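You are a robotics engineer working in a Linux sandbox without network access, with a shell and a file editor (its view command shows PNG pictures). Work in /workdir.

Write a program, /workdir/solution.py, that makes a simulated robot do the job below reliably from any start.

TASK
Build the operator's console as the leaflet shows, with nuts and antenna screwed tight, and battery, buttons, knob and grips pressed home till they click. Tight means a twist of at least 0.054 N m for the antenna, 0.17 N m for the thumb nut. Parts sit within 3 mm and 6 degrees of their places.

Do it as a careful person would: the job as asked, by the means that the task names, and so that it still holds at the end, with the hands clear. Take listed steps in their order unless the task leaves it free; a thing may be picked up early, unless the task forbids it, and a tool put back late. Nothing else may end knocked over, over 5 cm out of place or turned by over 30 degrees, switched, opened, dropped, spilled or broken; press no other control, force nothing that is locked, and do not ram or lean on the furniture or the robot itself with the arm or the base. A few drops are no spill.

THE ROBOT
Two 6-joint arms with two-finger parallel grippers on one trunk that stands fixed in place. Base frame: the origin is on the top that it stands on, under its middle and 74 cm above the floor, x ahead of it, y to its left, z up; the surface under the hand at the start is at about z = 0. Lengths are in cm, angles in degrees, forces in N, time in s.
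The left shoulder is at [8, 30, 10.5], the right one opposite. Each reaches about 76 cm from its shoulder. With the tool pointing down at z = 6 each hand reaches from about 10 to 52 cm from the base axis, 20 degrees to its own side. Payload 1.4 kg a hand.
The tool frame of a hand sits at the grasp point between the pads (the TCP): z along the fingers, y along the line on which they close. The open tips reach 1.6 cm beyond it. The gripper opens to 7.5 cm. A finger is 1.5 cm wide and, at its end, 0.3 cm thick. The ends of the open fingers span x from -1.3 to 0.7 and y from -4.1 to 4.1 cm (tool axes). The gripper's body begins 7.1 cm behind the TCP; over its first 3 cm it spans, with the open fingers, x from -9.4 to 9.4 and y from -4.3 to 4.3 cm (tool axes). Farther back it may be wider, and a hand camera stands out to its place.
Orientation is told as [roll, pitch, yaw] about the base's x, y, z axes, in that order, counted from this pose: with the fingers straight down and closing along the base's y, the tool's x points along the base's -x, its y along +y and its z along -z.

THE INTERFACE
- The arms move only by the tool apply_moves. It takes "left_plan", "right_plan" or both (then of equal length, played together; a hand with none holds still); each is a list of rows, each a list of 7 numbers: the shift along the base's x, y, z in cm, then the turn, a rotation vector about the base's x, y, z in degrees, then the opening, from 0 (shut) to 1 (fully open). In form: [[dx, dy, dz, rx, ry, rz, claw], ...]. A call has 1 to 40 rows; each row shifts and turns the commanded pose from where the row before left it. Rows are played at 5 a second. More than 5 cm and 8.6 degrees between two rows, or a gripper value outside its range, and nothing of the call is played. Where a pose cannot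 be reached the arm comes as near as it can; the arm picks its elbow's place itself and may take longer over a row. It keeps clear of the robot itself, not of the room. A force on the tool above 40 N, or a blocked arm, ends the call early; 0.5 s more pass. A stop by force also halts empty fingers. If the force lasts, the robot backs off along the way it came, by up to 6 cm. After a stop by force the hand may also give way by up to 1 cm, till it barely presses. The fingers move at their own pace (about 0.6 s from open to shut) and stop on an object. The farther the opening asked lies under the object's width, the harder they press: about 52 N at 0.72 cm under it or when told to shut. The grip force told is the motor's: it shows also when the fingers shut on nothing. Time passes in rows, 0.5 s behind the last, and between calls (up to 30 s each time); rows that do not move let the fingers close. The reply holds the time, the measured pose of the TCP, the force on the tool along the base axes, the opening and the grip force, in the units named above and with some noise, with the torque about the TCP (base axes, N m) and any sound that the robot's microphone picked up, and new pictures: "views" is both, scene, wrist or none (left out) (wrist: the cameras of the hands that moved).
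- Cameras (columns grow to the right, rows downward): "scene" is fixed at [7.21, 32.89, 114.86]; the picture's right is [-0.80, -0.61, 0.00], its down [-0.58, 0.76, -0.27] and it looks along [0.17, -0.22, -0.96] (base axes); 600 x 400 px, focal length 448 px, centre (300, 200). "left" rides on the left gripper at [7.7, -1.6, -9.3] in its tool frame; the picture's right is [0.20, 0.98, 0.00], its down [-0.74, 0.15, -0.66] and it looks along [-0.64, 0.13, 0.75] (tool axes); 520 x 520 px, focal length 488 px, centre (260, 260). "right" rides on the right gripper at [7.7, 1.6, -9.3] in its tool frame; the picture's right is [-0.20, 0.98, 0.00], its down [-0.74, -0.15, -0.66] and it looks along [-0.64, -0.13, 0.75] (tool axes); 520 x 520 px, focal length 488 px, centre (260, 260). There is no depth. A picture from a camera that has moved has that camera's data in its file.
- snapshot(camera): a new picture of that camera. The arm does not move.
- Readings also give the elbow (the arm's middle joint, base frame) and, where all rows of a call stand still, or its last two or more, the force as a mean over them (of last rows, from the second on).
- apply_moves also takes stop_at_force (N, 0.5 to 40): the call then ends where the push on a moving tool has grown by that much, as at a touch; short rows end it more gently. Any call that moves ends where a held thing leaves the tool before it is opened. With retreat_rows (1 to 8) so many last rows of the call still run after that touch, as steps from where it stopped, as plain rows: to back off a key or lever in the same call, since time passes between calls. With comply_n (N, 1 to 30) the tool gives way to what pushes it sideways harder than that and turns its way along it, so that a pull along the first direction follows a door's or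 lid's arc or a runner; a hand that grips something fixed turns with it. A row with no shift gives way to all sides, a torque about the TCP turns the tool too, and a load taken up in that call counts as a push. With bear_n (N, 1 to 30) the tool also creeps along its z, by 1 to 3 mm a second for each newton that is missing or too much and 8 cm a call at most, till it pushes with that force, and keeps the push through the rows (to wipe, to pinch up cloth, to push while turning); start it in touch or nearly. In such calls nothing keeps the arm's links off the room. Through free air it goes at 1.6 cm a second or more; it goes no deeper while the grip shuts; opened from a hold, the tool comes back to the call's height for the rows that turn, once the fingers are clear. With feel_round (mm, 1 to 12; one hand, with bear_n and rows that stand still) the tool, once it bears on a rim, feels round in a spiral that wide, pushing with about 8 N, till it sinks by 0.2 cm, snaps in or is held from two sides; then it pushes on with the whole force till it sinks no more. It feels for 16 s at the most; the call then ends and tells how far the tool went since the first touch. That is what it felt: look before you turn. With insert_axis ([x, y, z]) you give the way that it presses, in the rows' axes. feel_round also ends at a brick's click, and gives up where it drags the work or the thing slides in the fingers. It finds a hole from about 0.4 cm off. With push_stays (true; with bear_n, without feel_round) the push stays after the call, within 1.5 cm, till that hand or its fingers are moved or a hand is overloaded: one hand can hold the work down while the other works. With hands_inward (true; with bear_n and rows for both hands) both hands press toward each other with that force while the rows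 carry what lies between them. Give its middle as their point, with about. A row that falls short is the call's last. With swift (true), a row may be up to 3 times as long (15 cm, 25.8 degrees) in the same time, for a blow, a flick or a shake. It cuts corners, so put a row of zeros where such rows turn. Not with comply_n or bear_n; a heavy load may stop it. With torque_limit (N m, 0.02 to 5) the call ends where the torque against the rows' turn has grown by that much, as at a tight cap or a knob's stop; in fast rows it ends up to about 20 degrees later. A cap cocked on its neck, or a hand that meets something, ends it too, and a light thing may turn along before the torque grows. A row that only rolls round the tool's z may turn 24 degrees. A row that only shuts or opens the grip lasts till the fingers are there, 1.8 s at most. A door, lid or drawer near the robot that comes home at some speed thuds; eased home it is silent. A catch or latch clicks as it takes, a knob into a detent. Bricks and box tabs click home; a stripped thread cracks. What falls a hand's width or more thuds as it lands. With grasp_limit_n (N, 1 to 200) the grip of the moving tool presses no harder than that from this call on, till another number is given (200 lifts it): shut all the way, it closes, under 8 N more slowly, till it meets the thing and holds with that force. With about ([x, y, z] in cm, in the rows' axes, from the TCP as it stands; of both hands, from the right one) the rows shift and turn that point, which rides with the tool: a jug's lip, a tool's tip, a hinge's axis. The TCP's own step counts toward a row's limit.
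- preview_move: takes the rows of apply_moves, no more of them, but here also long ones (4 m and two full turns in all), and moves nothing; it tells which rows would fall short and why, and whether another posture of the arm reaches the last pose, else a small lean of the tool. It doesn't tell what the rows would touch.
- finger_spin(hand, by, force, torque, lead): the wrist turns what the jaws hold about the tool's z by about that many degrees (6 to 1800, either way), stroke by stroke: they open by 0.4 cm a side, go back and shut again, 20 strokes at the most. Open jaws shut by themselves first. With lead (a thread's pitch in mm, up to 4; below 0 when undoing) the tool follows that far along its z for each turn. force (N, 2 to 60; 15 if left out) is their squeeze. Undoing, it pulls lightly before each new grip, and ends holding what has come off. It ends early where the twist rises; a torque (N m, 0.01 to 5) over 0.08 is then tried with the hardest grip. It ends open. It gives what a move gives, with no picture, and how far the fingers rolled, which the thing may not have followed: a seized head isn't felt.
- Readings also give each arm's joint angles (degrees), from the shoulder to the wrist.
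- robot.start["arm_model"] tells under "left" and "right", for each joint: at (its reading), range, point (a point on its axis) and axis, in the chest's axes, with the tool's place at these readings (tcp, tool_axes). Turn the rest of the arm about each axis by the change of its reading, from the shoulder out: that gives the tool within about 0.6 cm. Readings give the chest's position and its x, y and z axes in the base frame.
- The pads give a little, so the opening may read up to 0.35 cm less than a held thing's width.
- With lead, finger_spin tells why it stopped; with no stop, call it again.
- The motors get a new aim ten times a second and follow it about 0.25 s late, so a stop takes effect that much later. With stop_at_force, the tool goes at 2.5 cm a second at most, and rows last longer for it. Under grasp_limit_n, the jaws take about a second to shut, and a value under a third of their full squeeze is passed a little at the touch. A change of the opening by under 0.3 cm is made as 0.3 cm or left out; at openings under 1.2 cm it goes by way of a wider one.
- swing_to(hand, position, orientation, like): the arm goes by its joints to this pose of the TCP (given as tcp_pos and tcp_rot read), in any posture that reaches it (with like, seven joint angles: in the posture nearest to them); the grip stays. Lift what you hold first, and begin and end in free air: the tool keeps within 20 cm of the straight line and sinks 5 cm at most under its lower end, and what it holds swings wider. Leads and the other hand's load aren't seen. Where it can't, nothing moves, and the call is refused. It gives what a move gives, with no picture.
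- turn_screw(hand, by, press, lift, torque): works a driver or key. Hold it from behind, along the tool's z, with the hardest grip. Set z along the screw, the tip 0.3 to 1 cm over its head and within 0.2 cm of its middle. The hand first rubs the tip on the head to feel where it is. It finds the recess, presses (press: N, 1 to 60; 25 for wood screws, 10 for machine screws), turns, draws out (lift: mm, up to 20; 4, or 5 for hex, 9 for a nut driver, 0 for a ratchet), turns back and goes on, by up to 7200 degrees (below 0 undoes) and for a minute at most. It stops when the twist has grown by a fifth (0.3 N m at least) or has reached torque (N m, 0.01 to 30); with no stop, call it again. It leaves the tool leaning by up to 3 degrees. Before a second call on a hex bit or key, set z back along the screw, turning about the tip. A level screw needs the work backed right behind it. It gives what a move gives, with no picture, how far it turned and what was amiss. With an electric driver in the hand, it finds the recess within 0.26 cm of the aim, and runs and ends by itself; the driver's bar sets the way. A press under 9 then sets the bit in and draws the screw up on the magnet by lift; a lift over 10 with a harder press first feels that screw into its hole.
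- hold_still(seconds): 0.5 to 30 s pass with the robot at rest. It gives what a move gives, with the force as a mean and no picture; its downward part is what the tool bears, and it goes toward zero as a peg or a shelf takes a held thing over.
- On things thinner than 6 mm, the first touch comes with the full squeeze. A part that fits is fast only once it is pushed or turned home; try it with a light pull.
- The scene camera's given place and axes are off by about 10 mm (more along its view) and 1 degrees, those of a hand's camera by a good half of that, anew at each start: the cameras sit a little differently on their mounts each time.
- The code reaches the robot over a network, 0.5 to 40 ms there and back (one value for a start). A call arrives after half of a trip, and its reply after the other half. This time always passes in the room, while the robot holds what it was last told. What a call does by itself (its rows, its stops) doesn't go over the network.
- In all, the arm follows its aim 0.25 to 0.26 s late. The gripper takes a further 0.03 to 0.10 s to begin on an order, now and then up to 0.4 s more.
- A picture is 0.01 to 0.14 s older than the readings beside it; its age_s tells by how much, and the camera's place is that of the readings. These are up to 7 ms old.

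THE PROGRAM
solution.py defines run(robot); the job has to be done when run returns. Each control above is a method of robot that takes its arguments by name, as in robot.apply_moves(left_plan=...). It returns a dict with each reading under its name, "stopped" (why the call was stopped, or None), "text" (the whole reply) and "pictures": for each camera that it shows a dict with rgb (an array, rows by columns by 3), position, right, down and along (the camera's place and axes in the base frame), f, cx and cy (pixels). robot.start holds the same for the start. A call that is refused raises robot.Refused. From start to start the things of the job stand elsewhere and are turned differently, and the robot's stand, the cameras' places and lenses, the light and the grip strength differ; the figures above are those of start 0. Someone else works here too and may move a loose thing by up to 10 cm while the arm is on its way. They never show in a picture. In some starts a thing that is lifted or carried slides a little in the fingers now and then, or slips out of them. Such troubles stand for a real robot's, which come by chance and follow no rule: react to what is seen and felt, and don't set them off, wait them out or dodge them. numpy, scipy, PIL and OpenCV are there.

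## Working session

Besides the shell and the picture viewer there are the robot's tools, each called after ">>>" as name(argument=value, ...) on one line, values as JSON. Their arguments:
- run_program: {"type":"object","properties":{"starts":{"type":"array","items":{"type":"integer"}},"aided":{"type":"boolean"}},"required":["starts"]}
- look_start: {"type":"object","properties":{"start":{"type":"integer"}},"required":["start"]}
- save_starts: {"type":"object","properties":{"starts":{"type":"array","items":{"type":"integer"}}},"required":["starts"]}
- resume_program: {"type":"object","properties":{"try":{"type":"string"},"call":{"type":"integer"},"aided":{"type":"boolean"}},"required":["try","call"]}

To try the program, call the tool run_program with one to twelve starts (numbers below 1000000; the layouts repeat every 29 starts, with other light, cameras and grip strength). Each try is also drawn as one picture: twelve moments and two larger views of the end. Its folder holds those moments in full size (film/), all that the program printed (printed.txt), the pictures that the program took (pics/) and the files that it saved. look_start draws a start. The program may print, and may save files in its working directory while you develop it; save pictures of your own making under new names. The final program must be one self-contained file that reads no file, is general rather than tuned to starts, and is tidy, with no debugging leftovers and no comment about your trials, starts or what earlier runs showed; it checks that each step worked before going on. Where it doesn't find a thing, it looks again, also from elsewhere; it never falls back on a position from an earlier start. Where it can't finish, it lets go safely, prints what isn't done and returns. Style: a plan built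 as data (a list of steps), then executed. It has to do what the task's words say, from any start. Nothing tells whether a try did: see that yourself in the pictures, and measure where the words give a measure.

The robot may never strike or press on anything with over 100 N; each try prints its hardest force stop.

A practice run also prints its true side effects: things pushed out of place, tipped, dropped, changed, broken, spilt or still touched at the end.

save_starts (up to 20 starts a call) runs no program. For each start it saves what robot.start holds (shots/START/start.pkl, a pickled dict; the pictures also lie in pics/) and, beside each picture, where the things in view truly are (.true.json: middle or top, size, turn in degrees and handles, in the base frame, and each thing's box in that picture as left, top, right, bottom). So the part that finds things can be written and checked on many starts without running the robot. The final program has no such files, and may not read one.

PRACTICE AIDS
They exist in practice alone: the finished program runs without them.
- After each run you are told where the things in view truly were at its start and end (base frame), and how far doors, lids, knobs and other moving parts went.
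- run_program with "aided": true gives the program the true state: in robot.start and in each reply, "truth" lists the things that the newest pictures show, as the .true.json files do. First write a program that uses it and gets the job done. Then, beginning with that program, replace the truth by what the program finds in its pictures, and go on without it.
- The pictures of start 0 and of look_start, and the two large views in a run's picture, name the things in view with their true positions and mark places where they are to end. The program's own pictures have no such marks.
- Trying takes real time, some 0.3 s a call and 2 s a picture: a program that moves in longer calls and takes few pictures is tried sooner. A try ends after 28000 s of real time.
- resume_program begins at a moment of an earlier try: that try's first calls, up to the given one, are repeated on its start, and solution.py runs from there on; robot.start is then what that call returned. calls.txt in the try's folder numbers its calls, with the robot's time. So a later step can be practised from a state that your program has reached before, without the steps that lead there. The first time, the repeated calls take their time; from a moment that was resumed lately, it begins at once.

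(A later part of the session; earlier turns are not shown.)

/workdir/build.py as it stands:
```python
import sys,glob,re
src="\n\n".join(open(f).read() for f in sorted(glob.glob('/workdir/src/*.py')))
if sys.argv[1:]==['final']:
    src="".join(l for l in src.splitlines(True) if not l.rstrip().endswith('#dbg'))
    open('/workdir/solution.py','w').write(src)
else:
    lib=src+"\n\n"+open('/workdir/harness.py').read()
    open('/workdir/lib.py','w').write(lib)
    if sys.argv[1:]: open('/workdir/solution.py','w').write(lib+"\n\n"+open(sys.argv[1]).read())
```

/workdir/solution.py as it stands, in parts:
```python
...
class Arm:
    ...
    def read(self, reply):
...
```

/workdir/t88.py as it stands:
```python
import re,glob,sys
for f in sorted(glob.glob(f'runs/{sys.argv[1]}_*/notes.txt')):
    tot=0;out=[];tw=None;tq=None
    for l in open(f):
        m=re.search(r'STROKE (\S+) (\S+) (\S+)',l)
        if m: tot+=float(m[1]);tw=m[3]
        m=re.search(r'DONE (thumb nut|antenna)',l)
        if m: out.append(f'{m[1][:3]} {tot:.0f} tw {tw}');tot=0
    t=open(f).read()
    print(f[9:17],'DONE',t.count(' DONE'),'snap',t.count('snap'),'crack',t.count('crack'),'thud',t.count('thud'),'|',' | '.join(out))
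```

>>> run_program(starts=[313,314,315,316,318,299,308,304,290,291,292,300])

```text
start 313: the program ran to its end; ended at 1616 s after 954 calls; force stops 0; side effects: none; picture: runs/046_start313/film.png
truly, at the start (base frame, cm): circuit board middle [45.7, -2.3, 2.1], turned 99.0 degrees; face panel middle [46.5, 47.2, 1.0], turned -87.0 degrees; radio module middle [31.1, -4.2, 2.3], turned 95.0 degrees; joystick module middle [23.5, 35.5, 3.6], turned -1.0 degrees; dust boot middle [30.7, 35.8, 1.0], turned 62.0 degrees; joystick module middle [16.2, 15.2, 3.6], turned 110.0 degrees; dust boot middle [31.1, -10.0, 1.0], turned 144.0 degrees; battery middle [45.6, 26.5, 1.2], turned 115.0 degrees; antenna middle [45.1, -23.6, 3.1], turned -76.0 degrees; ball grip middle [11.9, 48.3, 1.4], turned 15.0 degrees; thumb nut middle [19.8, 26.1, 0.8], turned -104.0 degrees; ball grip middle [20.5, 4.4, 1.4], turned 16.0 degrees; thumb nut middle [47.2, 9.3, 0.8], turned 66.0 degrees; green button middle [14.0, -16.0, 0.7], turned -89.0 degrees; yellow button middle [45.3, 17.8, 0.7], turned -20.0 degrees; blue button middle [16.0, -6.8, 0.7], turned -81.0 degrees
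truly, at the end (base frame, cm): face panel middle [31.6, 17.9, 5.0], turned -90.0 degrees; radio module middle [36.0, 10.2, 3.0], turned 89.0 degrees; dust boot middle [27.4, 25.9, 5.4], turned 51.0 degrees; dust boot middle [27.6, 9.9, 5.4], turned 157.0 degrees; antenna middle [36.0, 10.2, 7.6], turned -158.0 degrees; ball grip middle [27.5, 25.9, 8.4], turned -67.0 degrees; thumb nut middle [32.1, 28.8, 5.1], turned 39.0 degrees; ball grip middle [27.6, 9.9, 8.4], turned 105.0 degrees; thumb nut middle [32.2, 7.2, 5.1], turned 32.0 degrees; green button middle [27.2, 22.0, 5.3], turned -23.0 degrees; yellow button middle [27.2, 19.3, 5.3], turned -163.0 degrees; blue button middle [27.3, 16.6, 5.3], turned -15.0 degrees; white button middle [27.3, 13.9, 5.3], turned 173.0 degrees; dial knob middle [36.0, 20.8, 5.4], turned -175.0 degrees; stop button middle [36.0, 15.4, 5.8], turned 73.0 degrees; console case middle [31.6, 18.0, 2.7], turned -90.0 degrees
cpu 133

start 314: the program ran to its end; ended at 1872 s after 1121 calls; force stops 0; side effects: none; picture: runs/046_start314/film.png
truly, at the start (base frame, cm): circuit board middle [46.6, -13.9, 2.1], turned -86.0 degrees; face panel middle [43.0, 41.2, 1.0], turned -116.0 degrees; radio module middle [51.1, 12.4, 2.3], turned -50.0 degrees; joystick module middle [15.1, 26.5, 3.6], turned -94.0 degrees; dust boot middle [44.8, 15.7, 1.0], turned 75.0 degrees; joystick module middle [44.1, -1.7, 3.6], turned -12.0 degrees; dust boot middle [35.8, -34.3, 1.0], turned -76.0 degrees; battery middle [32.0, -11.9, 1.2], turned 96.0 degrees; antenna middle [29.5, -28.1, 3.1], turned -101.0 degrees; ball grip middle [23.7, 44.6, 1.4], turned -31.0 degrees; thumb nut middle [16.2, 14.0, 0.8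], turned -122.0 degrees; ball grip middle [20.2, -10.4, 1.4], turned 12.0 degrees; thumb nut middle [24.0, -41.5, 0.8], turned 134.0 degrees; green button middle [52.9, 1.4, 0.7], turned -114.0 degrees; blue button middle [39.9, -27.0, 0.7], turned -10.0 degrees; white button middle [21.8, 51.5, 0.7], turned 2.0 degrees
truly, at the end (base frame, cm): face panel middle [31.7, 8.0, 5.0], turned -90.0 degrees; radio module middle [36.0, 0.3, 3.0], turned -91.0 degrees; dust boot middle [27.7, 16.2, 5.4], turned -153.0 degrees; dust boot middle [27.5, 0.0, 5.4], turned 2.0 degrees; antenna middle [36.0, 0.3, 7.6], turned -44.0 degrees; ball grip middle [27.6, 16.1, 8.4], turned -19.0 degrees; thumb nut middle [32.3, 18.9, 5.1], turned -10.0 degrees; ball grip middle [27.5, 0.1, 8.4], turned 101.0 degrees; thumb nut middle [32.2, -2.7, 5.1], turned -122.0 degrees; green button middle [27.4, 12.2, 5.3], turned -113.0 degrees; yellow button middle [27.4, 9.5, 5.3], turned -74.0 degrees; blue button middle [27.4, 6.8, 5.3], turned 33.0 degrees; white button middle [27.3, 4.1, 5.3], turned -74.0 degrees; dial knob middle [36.2, 10.9, 5.4], turned -119.0 degrees; stop button middle [36.0, 5.5, 5.8], turned 132.0 degrees; console case middle [31.6, 8.1, 2.7], turned -90.0 degrees
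cpu 152

start 315: the program ran to its end; ended at 1765 s after 1102 calls; force stops 0; side effects: none; picture: runs/046_start315/film.png
truly, at the start (base frame, cm): circuit board middle [43.1, -17.8, 2.1], turned -86.0 degrees; face panel middle [56.3, 40.1, 1.0], turned -129.0 degrees; radio module middle [49.4, -6.3, 2.3], turned -32.0 degrees; joystick module middle [27.7, 20.9, 3.6], turned -21.0 degrees; dust boot middle [21.4, 21.2, 1.0], turned -93.0 degrees; joystick module middle [23.5, -28.9, 3.6], turned -102.0 degrees; dust boot middle [40.3, -29.6, 1.0], turned -50.0 degrees; battery middle [46.9, 5.0, 1.2], turned -89.0 degrees; antenna middle [51.8, -30.1, 3.1], turned -106.0 degrees; ball grip middle [14.2, 5.2, 1.4], turned 3.0 degrees; thumb nut middle [13.4, -0.6, 0.8], turned 137.0 degrees; ball grip middle [39.6, -35.2, 1.4], turned 12.0 degrees; thumb nut middle [27.7, -36.0, 0.8], turned -132.0 degrees; green button middle [13.1, -25.7, 0.7], turned 78.0 degrees; yellow button middle [35.7, 23.9, 0.7], turned -1.0 degrees; blue button middle [14.8, -17.1, 0.7], turned 6.0 degrees
truly, at the end (base frame, cm): face panel middle [31.7, 3.0, 5.0], turned -90.0 degrees; dust boot middle [27.6, 11.0, 5.4], turned -100.0 degrees; dust boot middle [27.4, -5.0, 5.4], turned 166.0 degrees; antenna middle [35.9, -4.8, 7.6], turned 129.0 degrees; ball grip middle [27.6, 11.1, 8.4], turned -10.0 degrees; thumb nut middle [32.3, 13.8, 5.1], turned -43.0 degrees; ball grip middle [27.5, -5.0, 8.4], turned -23.0 degrees; thumb nut middle [32.1, -7.8, 5.1], turned -57.0 degrees; green button middle [27.3, 7.1, 5.3], turned -5.0 degrees; yellow button middle [27.3, 4.4, 5.3], turned 145.0 degrees; blue button middle [27.3, 1.7, 5.3],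 turned -62.0 degrees; white button middle [27.2, -1.0, 5.3], turned 105.0 degrees; dial knob middle [36.1, 5.8, 5.4], turned -148.0 degrees; stop button middle [36.0, 0.4, 5.8], turned -46.0 degrees
cpu 153

start 316: the program ran to its end; ended at 1787 s after 1046 calls; force stops 0; side effects: none; picture: runs/046_start316/film.png
truly, at the start (base frame, cm): circuit board middle [29.8, -35.0, 2.1], turned 106.0 degrees; face panel middle [57.4, 42.2, 1.0], turned 173.0 degrees; radio module middle [46.8, -9.5, 2.3], turned 89.0 degrees; joystick module middle [31.5, 27.7, 3.6], turned 53.0 degrees; dust boot middle [17.9, 19.5, 1.0], turned 128.0 degrees; joystick module middle [42.9, 6.5, 3.6], turned 103.0 degrees; dust boot middle [32.0, -13.3, 1.0], turned -160.0 degrees; battery middle [17.0, 31.1, 1.2], turned -149.0 degrees; antenna middle [39.0, -18.2, 3.1], turned -110.0 degrees; ball grip middle [17.1, 8.9, 1.4], turned 55.0 degrees; thumb nut middle [38.2, 26.8, 0.8], turned -77.0 degrees; ball grip middle [25.5, -13.3, 1.4], turned 57.0 degrees; thumb nut middle [9.7, -9.6, 0.8], turned 2.0 degrees; green button middle [10.4, 5.5, 0.7], turned -91.0 degrees; yellow button middle [11.7, 40.7, 0.7], turned 69.0 degrees; blue button middle [20.7, -5.4, 0.7], turned 126.0 degrees
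truly, at the end (base frame, cm): face panel middle [31.8, 8.0, 5.0], turned -92.0 degrees; radio module middle [36.0, 0.1, 3.0], turned 87.0 degrees; dust boot middle [28.1, 16.2, 5.4], turned -34.0 degrees; dust boot middle [27.6, 0.1, 5.4], turned 12.0 degrees; antenna middle [36.0, 0.1, 7.6], turned 108.0 degrees; ball grip middle [28.1, 16.2, 8.4], turned 160.0 degrees; thumb nut middle [32.9, 18.8, 5.1], turned -111.0 degrees; ball grip middle [27.5, 0.1, 8.4], turned 169.0 degrees; thumb nut middle [32.1, -2.8, 5.1], turned 60.0 degrees; green button middle [27.7, 12.2, 5.3], turned -178.0 degrees; yellow button middle [27.6, 9.5, 5.3], turned -54.0 degrees; blue button middle [27.5, 6.8, 5.3], turned 156.0 degrees; white button middle [27.4, 4.1, 5.3], turned -43.0 degrees; dial knob middle [36.5, 10.6, 5.4], turned -102.0 degrees; stop button middle [36.2, 5.3, 5.8], turned -5.0 degrees; console case middle [31.9, 8.0, 2.7], turned -92.0 degrees
cpu 146

start 318: the program ran to its end; ended at 1757 s after 1252 calls; force stops 0; side effects: none; picture: runs/046_start318/film.png
truly, at the start (base frame, cm): circuit board middle [37.4, -6.1, 2.1], turned 15.0 degrees; face panel middle [51.3, 54.6, 1.0], turned 177.0 degrees; radio module middle [45.6, 33.6, 2.3], turned -58.0 degrees; joystick module middle [22.8, 35.4, 3.6], turned -93.0 degrees; dust boot middle [18.9, 16.8, 1.0], turned -74.0 degrees; joystick module middle [13.9, -7.4, 3.6], turned -156.0 degrees; dust boot middle [12.2, 6.7, 1.0], turned -156.0 degrees; battery middle [37.4, 36.7, 1.2], turned 166.0 degrees; antenna middle [37.4, -23.9, 3.1], turned -92.0 degrees; ball grip middle [28.0, 59.9, 1.4], turned -43.0 degrees; ball grip middle [22.3, -17.5, 1.4], turned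 34.0 degrees; thumb nut middle [14.9, 25.7, 0.8], turned 118.0 degrees; blue button middle [49.5, 20.0, 0.7], turned 15.0 degrees; dial knob middle [25.0, 46.0, 0.9], turned -104.0 degrees; tennis ball middle [49.3, -24.6, 3.7], turned 92.0 degrees; grey dish middle [49.3, -24.6, 1.1], turned -88.0 degrees
truly, at the end (base frame, cm): face panel middle [31.6, 17.9, 5.0], turned -90.0 degrees; dust boot middle [27.5, 26.0, 5.4], turned -153.0 degrees; ball grip middle [27.6, 26.0, 8.4], turned 166.0 degrees; thumb nut middle [32.2, 28.8, 5.1], turned 68.0 degrees; green button middle [27.3, 22.0, 5.3], turned -132.0 degrees; yellow button middle [27.3, 19.3, 5.3], turned 87.0 degrees; blue button middle [27.3, 16.6, 5.3], turned -132.0 degrees; dial knob middle [36.1, 20.8, 5.4], turned 12.0 degrees; stop button middle [36.0, 15.4, 5.8], turned 178.0 degrees; console case middle [31.6, 18.0, 2.7], turned -90.0 degrees; short post middle [28.3, -69.5, 2.5], turned -90.0 degrees; long post middle [33.7, -69.5, 4.5], turned -90.0 degrees; tennis ball middle [49.3, -24.6, 3.7], turned 92.0 degrees; grey dish middle [49.3, -24.6, 1.1], turned -88.0 degrees
cpu 159

start 299: the program ran to its end; ended at 1847 s after 1071 calls; force stops 0; side effects: none; picture: runs/046_start299/film.png
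truly, at the start (base frame, cm): circuit board middle [46.9, -21.5, 2.1], turned 55.0 degrees; face panel middle [45.0, 33.7, 1.0], turned -80.0 degrees; radio module middle [46.2, 14.3, 2.3], turned 129.0 degrees; joystick module middle [49.9, 0.0, 3.6], turned -96.0 degrees; dust boot middle [20.3, 6.4, 1.0], turned -110.0 degrees; joystick module middle [14.1, 0.8, 3.6], turned 95.0 degrees; dust boot middle [18.5, -28.1, 1.0], turned 44.0 degrees; battery middle [50.8, -6.1, 1.2], turned 57.0 degrees; antenna middle [32.2, -39.3, 3.1], turned -96.0 degrees; ball grip middle [15.0, 15.9, 1.4], turned -51.0 degrees; ball grip middle [8.5, -12.9, 1.4], turned 51.0 degrees; thumb nut middle [7.7, -5.4, 0.8], turned 57.0 degrees; green button middle [35.0, -19.6, 0.7], turned 115.0 degrees; yellow button middle [7.9, 17.6, 0.7], turned -93.0 degrees; blue button middle [45.1, -1.8, 0.7], turned -166.0 degrees; white button middle [20.2, 23.1, 0.7], turned 167.0 degrees
truly, at the end (base frame, cm): face panel middle [31.5, 2.9, 5.0], turned -90.0 degrees; joystick module middle [27.5, -4.9, 4.3], turned -90.0 degrees; dust boot middle [27.6, 11.1, 5.4], turned -110.0 degrees; dust boot middle [27.5, -5.0, 5.4], turned -98.0 degrees; antenna middle [35.9, -4.8, 7.6], turned -21.0 degrees; ball grip middle [27.6, 11.1, 8.4], turned -56.0 degrees; thumb nut middle [32.2, 13.8, 5.1], turned -167.0 degrees; ball grip middle [27.5, -4.9, 8.4], turned 35.0 degrees; thumb nut middle [32.1, -7.8, 5.1], turned 171.0 degrees; green button middle [27.3, 7.1, 5.3], turned 175.0 degrees; yellow button middle [27.2, 4.4, 5.3], turned -160.0 degrees; blue button middle [27.2, 1.7, 5.3], turned -16.0 degrees; white button middle [27.2, -1.0, 5.3], turned 51.0 degrees; dial knob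 middle [36.1, 5.8, 5.4], turned -43.0 degrees; stop button middle [35.9, 0.4, 5.8], turned -87.0 degrees; tennis ball middle [50.6, -40.2, 3.7], turned 74.0 degrees
cpu 166

start 308: the program ran to its end; ended at 1909 s after 1145 calls; force stops 0; side effects: none; picture: runs/046_start308/film.png
truly, at the start (base frame, cm): circuit board middle [41.9, -3.7, 2.1], turned -94.0 degrees; face panel middle [56.3, 53.7, 1.0], turned 8.0 degrees; radio module middle [44.6, 36.2, 2.3], turned 93.0 degrees; joystick module middle [26.1, 54.9, 3.6], turned 135.0 degrees; dust boot middle [24.6, 47.8, 1.0], turned -15.0 degrees; joystick module middle [17.9, 1.2, 3.6], turned -80.0 degrees; dust boot middle [24.8, -14.0, 1.0], turned 37.0 degrees; battery middle [17.4, 26.4, 1.2], turned 73.0 degrees; antenna middle [36.7, -15.7, 3.1], turned -51.0 degrees; ball grip middle [29.6, 41.3, 1.4], turned -79.0 degrees; thumb nut middle [18.6, 19.6, 0.8], turned 140.0 degrees; ball grip middle [52.7, -25.3, 1.4], turned -17.0 degrees; thumb nut middle [19.9, 11.8, 0.8], turned 157.0 degrees; green button middle [25.0, -27.2, 0.7], turned 23.0 degrees; yellow button middle [4.8, 46.1, 0.7], turned 88.0 degrees; blue button middle [43.3, 5.6, 0.7], turned -28.0 degrees
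truly, at the end (base frame, cm): face panel middle [31.6, 18.0, 5.0], turned -90.0 degrees; dust boot middle [27.6, 26.0, 5.4], turned 33.0 degrees; dust boot middle [27.6, 10.0, 5.4], turned -140.0 degrees; antenna middle [36.1, 10.2, 7.6], turned 38.0 degrees; ball grip middle [27.6, 26.0, 8.4], turned -24.0 degrees; thumb nut middle [32.3, 7.2, 5.1], turned -178.0 degrees; ball grip middle [27.7, 10.0, 8.4], turned 28.0 degrees; thumb nut middle [32.3, 28.8, 5.1], turned -79.0 degrees; green button middle [27.3, 22.0, 5.3], turned -88.0 degrees; yellow button middle [27.3, 19.3, 5.3], turned -83.0 degrees; blue button middle [27.3, 16.6, 5.3], turned 175.0 degrees; white button middle [27.4, 13.9, 5.3], turned 147.0 degrees; dial knob middle [36.1, 20.8, 5.4], turned -162.0 degrees; stop button middle [36.1, 15.4, 5.8], turned 126.0 degrees; console case middle [31.7, 18.0, 2.7], turned -90.0 degrees; short post middle [28.3, -69.5, 2.5], turned -90.0 degrees
cpu 172

start 304: the program ran to its end; ended at 1873 s after 1102 calls; force stops 0; side effects: none; picture: runs/046_start304/film.png
truly, at the start (base frame, cm): circuit board middle [46.6, -8.6, 2.1], turned -88.0 degrees; face panel middle [51.2, 57.7, 1.0], turned -99.0 degrees; radio module middle [31.6, -12.0, 2.3], turned 27.0 degrees; joystick module middle [35.2, 42.7, 3.6], turned -11.0 degrees; dust boot middle [26.5, 46.2, 1.0], turned 96.0 degrees; joystick module middle [18.0, 22.1, 3.6], turned 168.0 degrees; dust boot middle [14.2, 12.6, 1.0], turned -2.0 degrees; battery middle [43.0, 38.3, 1.2], turned -169.0 degrees; antenna middle [38.0, -24.3, 3.1], turned -107.0 degrees; ball grip middle [35.6, 50.3, 1.4], turned 1.0 degrees; thumb nut middle [25.5, 61.8, 0.8],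 turned 111.0 degrees; ball grip middle [31.7, -21.1, 1.4], turned -101.0 degrees; thumb nut middle [25.4, -1.0, 0.8], turned -112.0 degrees; green button middle [18.0, -17.8, 0.7], turned 90.0 degrees; yellow button middle [17.7, 32.3, 0.7], turned -106.0 degrees; blue button middle [11.8, 0.9, 0.7], turned -51.0 degrees
truly, at the end (base frame, cm): face panel middle [31.6, 17.9, 5.0], turned -90.0 degrees; dust boot middle [27.6, 25.9, 5.4], turned 59.0 degrees; dust boot middle [27.6, 9.9, 5.4], turned -143.0 degrees; antenna middle [36.0, 10.1, 7.6], turned -5.0 degrees; ball grip middle [27.6, 25.9, 8.4], turned -61.0 degrees; thumb nut middle [32.2, 7.1, 5.1], turned -179.0 degrees; ball grip middle [27.6, 9.9, 8.4], turned 158.0 degrees; thumb nut middle [32.2, 28.7, 5.1], turned -76.0 degrees; green button middle [27.3, 22.0, 5.3], turned -145.0 degrees; yellow button middle [27.3, 19.3, 5.3], turned 130.0 degrees; blue button middle [27.3, 16.6, 5.3], turned -76.0 degrees; white button middle [27.3, 13.9, 5.3], turned 84.0 degrees; dial knob middle [36.1, 20.8, 5.4], turned -169.0 degrees; stop button middle [36.0, 15.4, 5.8], turned -104.0 degrees; console case middle [31.6, 17.9, 2.7], turned -90.0 degrees; long post middle [33.7, -69.5, 4.5], turned -90.0 degrees
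cpu 170

start 290: the program ran to its end; ended at 1792 s after 1067 calls; force stops 0; side effects: none; picture: runs/046_start290/film.png
truly, at the start (base frame, cm): circuit board middle [48.1, -9.4, 2.1], turned -73.0 degrees; face panel middle [47.7, 41.0, 1.0], turned -90.0 degrees; radio module middle [17.2, -5.1, 2.3], turned 30.0 degrees; joystick module middle [48.4, 11.2, 3.6], turned 26.0 degrees; dust boot middle [30.9, 40.1, 1.0], turned 146.0 degrees; joystick module middle [26.7, -15.0, 3.6], turned -139.0 degrees; dust boot middle [24.0, -35.3, 1.0], turned -17.0 degrees; battery middle [45.8, 3.3, 1.2], turned 7.0 degrees; antenna middle [39.6, -35.9, 3.1], turned -120.0 degrees; ball grip middle [31.5, 55.7, 1.4], turned -33.0 degrees; thumb nut middle [13.8, 39.5, 0.8], turned -20.0 degrees; ball grip middle [18.8, -29.1, 1.4], turned -98.0 degrees; thumb nut middle [15.3, 4.2, 0.8], turned -105.0 degrees; green button middle [45.6, -41.1, 0.7], turned -24.0 degrees; blue button middle [53.6, 8.9, 0.7], turned 172.0 degrees; dial knob middle [24.6, 28.8, 0.9], turned 161.0 degrees
truly, at the end (base frame, cm): face panel middle [31.8, 7.9, 5.0], turned -90.0 degrees; radio module middle [36.0, 0.1, 3.0], turned 88.0 degrees; dust boot middle [27.7, 16.0, 5.4], turned -93.0 degrees; joystick module middle [27.6, 0.0, 4.3], turned 90.0 degrees; dust boot middle [27.6, -0.1, 5.4], turned -108.0 degrees; antenna middle [36.0, 0.1, 7.6], turned -55.0 degrees; ball grip middle [27.7, 16.0, 8.4], turned -114.0 degrees; thumb nut middle [32.2, -2.8, 5.1], turned 27.0 degrees; ball grip middle [27.6, 0.0, 8.4], turned -99.0 degrees; thumb nut middle [32.4, 18.8, 5.1], turned 32.0 degrees; green button middle [27.4, 12.0, 5.3], turned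 -94.0 degrees; yellow button middle [27.4, 9.3, 5.3], turned -81.0 degrees; blue button middle [27.4, 6.6, 5.3], turned -35.0 degrees; white button middle [27.3, 3.9, 5.3], turned 104.0 degrees; dial knob middle [36.2, 10.7, 5.4], turned -117.0 degrees; stop button middle [36.1, 5.3, 5.8], turned 66.0 degrees
cpu 138

start 291: the program ran to its end; ended at 2291 s after 1383 calls; force stops 0; side effects: none; picture: runs/046_start291/film.png
truly, at the start (base frame, cm): circuit board middle [33.3, -39.6, 2.1], turned -67.0 degrees; face panel middle [44.3, 20.6, 1.0], turned -85.0 degrees; radio module middle [43.6, -11.7, 2.3], turned -140.0 degrees; joystick module middle [31.0, 15.0, 3.6], turned 50.0 degrees; dust boot middle [14.8, -17.2, 1.0], turned -149.0 degrees; joystick module middle [12.3, -10.6, 3.6], turned -162.0 degrees; dust boot middle [50.7, -18.8, 1.0], turned 156.0 degrees; battery middle [19.3, 14.8, 1.2], turned 48.0 degrees; antenna middle [50.6, -42.2, 3.1], turned -110.0 degrees; ball grip middle [14.3, 26.8, 1.4], turned -102.0 degrees; thumb nut middle [32.1, 30.8, 0.8], turned -39.0 degrees; ball grip middle [35.3, -56.2, 1.4], turned 130.0 degrees; thumb nut middle [12.5, -48.7, 0.8], turned -42.0 degrees; green button middle [51.7, -61.2, 0.7], turned -153.0 degrees; yellow button middle [31.0, 20.3, 0.7], turned 178.0 degrees; blue button middle [19.6, -43.3, 0.7], turned -123.0 degrees
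truly, at the end (base frame, cm): face panel middle [31.6, -12.1, 5.0], turned -90.0 degrees; dust boot middle [27.5, -3.9, 5.4], turned 38.0 degrees; dust boot middle [27.5, -20.1, 5.4], turned 19.0 degrees; antenna middle [35.9, -19.8, 7.6], turned 127.0 degrees; ball grip middle [27.5, -20.1, 8.4], turned -141.0 degrees; thumb nut middle [32.1, -22.8, 5.1], turned 79.0 degrees; ball grip middle [27.6, -4.0, 8.4], turned -43.0 degrees; thumb nut middle [32.1, -1.2, 5.1], turned 167.0 degrees; green button middle [27.2, -8.0, 5.3], turned 158.0 degrees; yellow button middle [27.2, -10.7, 5.3], turned 125.0 degrees; blue button middle [27.2, -13.4, 5.3], turned -133.0 degrees; white button middle [27.2, -16.1, 5.3], turned -125.0 degrees; dial knob middle [36.0, -9.2, 5.4], turned 153.0 degrees; stop button middle [35.9, -14.6, 5.8], turned -87.0 degrees; console case middle [31.5, -12.0, 2.7], turned -90.0 degrees
cpu 197

start 292: the program ran to its end; ended at 1819 s after 1064 calls; force stops 0; side effects: none; picture: runs/046_start292/film.png
truly, at the start (base frame, cm): circuit board middle [44.8, -34.6, 2.1], turned -178.0 degrees; face panel middle [39.9, 17.9, 1.0], turned -91.0 degrees; radio module middle [46.9, -11.4, 2.3], turned 149.0 degrees; joystick module middle [17.7, 3.5, 3.6], turned 87.0 degrees; dust boot middle [27.0, 16.9, 1.0], turned 179.0 degrees; joystick module middle [11.7, -14.4, 3.6], turned 76.0 degrees; dust boot middle [15.4, -44.0, 1.0], turned -16.0 degrees; battery middle [49.0, -5.1, 1.2], turned -34.0 degrees; antenna middle [30.3, -54.1, 3.1], turned -51.0 degrees; ball grip middle [10.0, 15.2, 1.4], turned 27.0 degrees; thumb nut middle [20.5, -17.5, 0.8], turned 102.0 degrees; green button middle [32.5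, -30.1, 0.7], turned 108.0 degrees; yellow button middle [27.8, 4.4, 0.7], turned -60.0 degrees; blue button middle [49.6, -19.3, 0.7], turned -1.0 degrees; white button middle [20.3, -4.4, 0.7], turned -31.0 degrees; dial knob middle [23.4, 4.1, 0.9], turned -166.0 degrees
truly, at the end (base frame, cm): circuit board middle [31.5, -12.0, 3.3], turned -90.0 degrees; face panel middle [31.5, -11.9, 5.0], turned -90.0 degrees; radio module middle [35.9, -19.8, 3.0], turned -91.0 degrees; dust boot middle [27.6, -20.0, 5.4], turned 125.0 degrees; joystick module middle [27.6, -20.0, 4.3], turned 90.0 degrees; dust boot middle [27.6, -4.0, 5.4], turned 27.0 degrees; antenna middle [35.9, -19.8, 7.6], turned -148.0 degrees; ball grip middle [27.6, -20.0, 8.4], turned -175.0 degrees; thumb nut middle [32.1, -22.8, 5.1], turned 52.0 degrees; ball grip middle [27.5, -4.0, 8.4], turned -93.0 degrees; thumb nut middle [32.1, -1.2, 5.1], turned 149.0 degrees; green button middle [27.2, -8.0, 5.3], turned -40.0 degrees; yellow button middle [27.2, -10.7, 5.3], turned -88.0 degrees; blue button middle [27.2, -13.4, 5.3], turned 18.0 degrees; white button middle [27.2, -16.1, 5.3], turned -76.0 degrees; dial knob middle [36.0, -9.2, 5.4], turned 177.0 degrees
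cpu 177

start 300: the program ran to its end; ended at 1921 s after 1140 calls; force stops 0; side effects: none; picture: runs/046_start300/film.png
truly, at the start (base frame, cm): circuit board middle [42.4, -20.7, 2.1], turned -90.0 degrees; face panel middle [45.9, 38.6, 1.0], turned -93.0 degrees; radio module middle [46.8, 4.0, 2.3], turned -12.0 degrees; joystick module middle [18.1, 12.6, 3.6], turned -170.0 degrees; dust boot middle [25.7, 34.7, 1.0], turned -57.0 degrees; joystick module middle [50.4, -7.5, 3.6], turned 147.0 degrees; dust boot middle [14.7, -8.6, 1.0], turned 164.0 degrees; battery middle [46.8, 10.2, 1.2], turned 73.0 degrees; ball grip middle [19.2, 32.0, 1.4], turned -137.0 degrees; thumb nut middle [16.5, 23.6, 0.8], turned -58.0 degrees; ball grip middle [18.4, -1.4, 1.4], turned -179.0 degrees; thumb nut middle [14.3, 7.4, 0.8], turned -152.0 degrees; green button middle [35.0, -12.6, 0.7], turned -67.0 degrees; yellow button middle [53.5, 17.4, 0.7], turned -33.0 degrees; blue button middle [22.0, -24.3, 0.7], turned -179.0 degrees; white button middle [29.7, 24.9, 0.7], turned -86.0 degrees
truly, at the end (base frame, cm): face panel middle [31.7, 7.9, 5.0], turned -89.0 degrees; radio module middle [36.2, 0.2, 3.0], turned 89.0 degrees; dust boot middle [27.5, 15.9, 5.4], turned -87.0 degrees; dust boot middle [27.8, -0.2, 5.4], turned 0.0 degrees; antenna middle [36.2, 0.2, 7.6], turned -24.0 degrees; ball grip middle [27.6, 15.9, 8.4], turned -112.0 degrees; thumb nut middle [32.4, -2.9, 5.1], turned -41.0 degrees; ball grip middle [27.8, -0.2, 8.4], turned 78.0 degrees; thumb nut middle [32.2, 18.7, 5.1], turned -82.0 degrees; green button middle [27.3, 11.9, 5.3], turned -66.0 degrees; yellow button middle [27.4, 9.2,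 5.3], turned 112.0 degrees; blue button middle [27.4, 6.5, 5.3], turned 125.0 degrees; white button middle [27.4, 3.8, 5.3], turned 71.0 degrees; dial knob middle [36.2, 10.7, 5.4], turned 67.0 degrees; stop button middle [36.1, 5.3, 5.8], turned 55.0 degrees; console case middle [31.7, 7.9, 2.7], turned -89.0 degrees
cpu 177
```

```bash
cd /workdir; python t88.py 046; grep -h "TROUBLE" runs/046_*/notes.txt | sed -E 's/^\[[0-9]+ [0-9]+s\] *//' | sort | uniq -c | sort -rn; grep -H "TROUBLE\|GAIN\|NO VIEW" runs/046_*/notes.txt | sed 's/runs.046_start//;s/.notes.txt//' | cut -c1-130 | head -50
```

```text
start290 DONE 19 snap 9 crack 0 thud 0 | thu 2262 tw 0.37 | thu 2262 tw 0.37 | ant 1086 tw 0.28
start291 DONE 19 snap 9 crack 0 thud 0 | thu 2226 tw 0.28 | thu 2202 tw 0.33 | ant 1092 tw 0.37
start292 DONE 19 snap 9 crack 0 thud 0 | thu 2274 tw 0.34 | thu 2208 tw 0.28 | ant 1086 tw 0.21
start299 DONE 19 snap 9 crack 0 thud 0 | thu 2232 tw 0.29 | thu 2208 tw 0.33 | ant 1086 tw 0.24
start300 DONE 19 snap 9 crack 0 thud 0 | thu 2184 tw 0.30 | thu 2214 tw 0.30 | ant 1086 tw 0.34
start304 DONE 19 snap 9 crack 0 thud 0 | thu 2184 tw 0.31 | thu 2208 tw 0.31 | ant 1086 tw 0.27
start308 DONE 19 snap 9 crack 0 thud 0 | thu 2208 tw 0.35 | thu 2226 tw 0.32 | ant 1098 tw 0.21
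start313 DONE 19 snap 9 crack 0 thud 0 | thu 2196 tw 0.28 | thu 2196 tw 0.29 | ant 1086 tw 0.19
start314 DONE 19 snap 9 crack 0 thud 0 | thu 2202 tw 0.30 | thu 2244 tw 0.33 | ant 1104 tw 0.36
start315 DONE 19 snap 9 crack 0 thud 0 | thu 2208 tw 0.29 | thu 2220 tw 0.34 | ant 1086 tw 0.27
start316 DONE 19 snap 9 crack 0 thud 0 | thu 2190 tw 0.34 | thu 2208 tw 0.36 | ant 1092 tw 0.26
start318 DONE 19 snap 9 crack 0 thud 0 | thu 2190 tw 0.35 | thu 2208 tw 0.31 | ant 1086 tw 0.25
      3 TROUBLE the radio module is not where it was
      2 TROUBLE the hand cannot get there with this grip
      2 TROUBLE something is in the way of the green button
      1 TROUBLE the face panel is not where it was
      1 TROUBLE the face panel does not go in
      1 TROUBLE the ball grip does not click
      1 TROUBLE the arm cannot get there
      1 TROUBLE stopped in row 7 (left hand): the held thing left the tool; the commanded pose is now the measured one
      1 TROUBLE stopped in row 6 (left hand): the held thing left the tool; the commanded pose is now the measured one
      1 TROUBLE stopped in row 5 (left hand): the held thing left the tool; the commanded pose is now the measured one
      1 TROUBLE stopped in row 12 (left hand): the held thing left the tool; the commanded pose is now the measured one
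291:[187 368s] TROUBLE stopped in row 6 (left hand): the held thing left the tool; the commanded pose is now the measured one
291:[315 568s] TROUBLE the face panel does not go in
291:[331 609s] TROUBLE the hand cannot get there with this grip
291:[357 648s] TROUBLE stopped in row 7 (left hand): the held thing left the tool; the commanded pose is now the measured one
291:[371 681s] TROUBLE stopped in row 12 (left hand): the held thing left the tool; the commanded pose is now the measured one
291:[399 774s]   GAIN face panel 0.55 0.61 [38.2  8.7  3. ]
291:[980 1741s] TROUBLE something is in the way of the green button
291:[985 1762s] TROUBLE something is in the way of the green button
292:[113 239s] TROUBLE the radio module is not where it was
300:[97 224s] TROUBLE the radio module is not where it was
304:[146 294s] TROUBLE stopped in row 5 (left hand): the held thing left the tool; the commanded pose is now the measured one
304:[1018 1694s] TROUBLE the ball grip does not click
308:[117 252s] TROUBLE the arm cannot get there
308:[189 293s] TROUBLE the hand cannot get there with this grip
314:[257 450s] TROUBLE the face panel is not where it was
318:[103 231s] TROUBLE the radio module is not where it was
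```

```bash
cd /workdir; cp solution.py backup/solution_dev_046.py; python build.py final; wc solution.py; awk 'length>120{print FILENAME":"FNR": "length": "$0}' solution.py; python -m pyflakes solution.py 2>&1 | head; grep -n "note(\|shown(\|tell(\|rank(\|dbg" solution.py; cat > t92.py <<'E'
import ast,re
s=open('/workdir/solution.py').read();t=ast.parse(s)
names=set()
for n in ast.walk(t):
    if isinstance(n,(ast.FunctionDef,ast.ClassDef)): names.add(n.name)
    if isinstance(n,ast.Name) and isinstance(n.ctx,ast.Store): names.add(n.id)
    if isinstance(n,ast.Attribute) and isinstance(n.ctx,ast.Store): names.add(n.attr)
    if isinstance(n,ast.arg): names.add(n.arg)
    if isinstance(n,ast.alias): names.add(n.asname or n.name)
loads=set()
for n in ast.walk(t):
    if isinstance(n,ast.Name) and isinstance(n.ctx,ast.Load): loads.add(n.id)
    if isinstance(n,ast.Attribute) and isinstance(n.ctx,ast.Load): loads.add(n.attr)
print('never loaded',sorted(names-loads))
for f in ast.walk(t):
    if isinstance(f,ast.FunctionDef):
        st={n.id for n in ast.walk(f) if isinstance(n,ast.Name) and isinstance(n.ctx,ast.Store)}|{a.arg for a in f.args.args}
        ld={n.id for n in ast.walk(f) if isinstance(n,ast.Name) and isinstance(n.ctx,ast.Load)}
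        if st-ld-{'_','self'}: print(f.name,st-ld-{'_','self'})
import builtins
print('undefined',sorted({n.id for n in ast.walk(t) if isinstance(n,ast.Name) and isinstance(n.ctx,ast.Load)}-names-set(dir(builtins))))
E
python t92.py
```

```text
  2168  14026 117177 solution.py
solution.py:245: 123:     return [block((85, 88, 88), 9.8, 9.8, 0, 2.4, corner=1.4), block((26, 28, 26), 9.3, 9.3, 2.4, 2.4 + PAINT, corner=1.1),
solution.py:280: 124:     Kind("ball in its dish", dish_solids(), 90, bulk=[block(GREY, 10.4, 10.4, 0, 2.7, corner=1.5), rod(LIME, 3.6, 0, 7.5)]),
solution.py:461: 126:         sides = np.array([one - two, 0.6 * one - two, one - 0.6 * two, 0.33 * one - two, one - 0.33 * two]).transpose(1, 0, 2)
solution.py:1047: 121:         while blob := next((one for one in self.blobs(~self.picture.bare, self.seen) if len(one[0]) not in tried), None):
solution.py:1515: 122:         costs = np.degrees(np.arccos(np.clip(cameras[:, :3, 2] @ way, -1, 1))) + 0.08 * np.abs(postures - arm.link).max(1)
solution.py:1856: 126:         bases = [thing for thing in self.world.things if thing.kind.name == step.base and (thing.step or step.base == "case")]
solution.py:1968: 132:             things = [thing for thing in things if not thing.tumbled] or [self.inspect(max(things, key=lambda one: one.rest[2, 3]))]
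solution.py:1996: 121:         """Brings the held part into its pocket or onto its pin. A first touch beside a pin's middle tells its height."""
solution.py:2002: 121:                 return self.seat(step) @ turned @ pose(UP * (height - step.seat)) @ inv(arm.grip()) @ pose([0, aside, 0])
solution.py:2104: 121:         """Lets go of a fitted part and checks, by how far the hand got and by a picture, that it is down on its seat."""
solution.py:2148: 128:                             self.set_down(arm, frame @ thing.kind.shape.resting(thing.rest[:3, :3]) if thing.tumbled else frame)
python3.13: No module named pyflakes
never loaded ['RUBBER', '_', '__init__', '__len__', 'lay', 'press', 'screw']
regrip {'look'}
undefined ['trouble']
```

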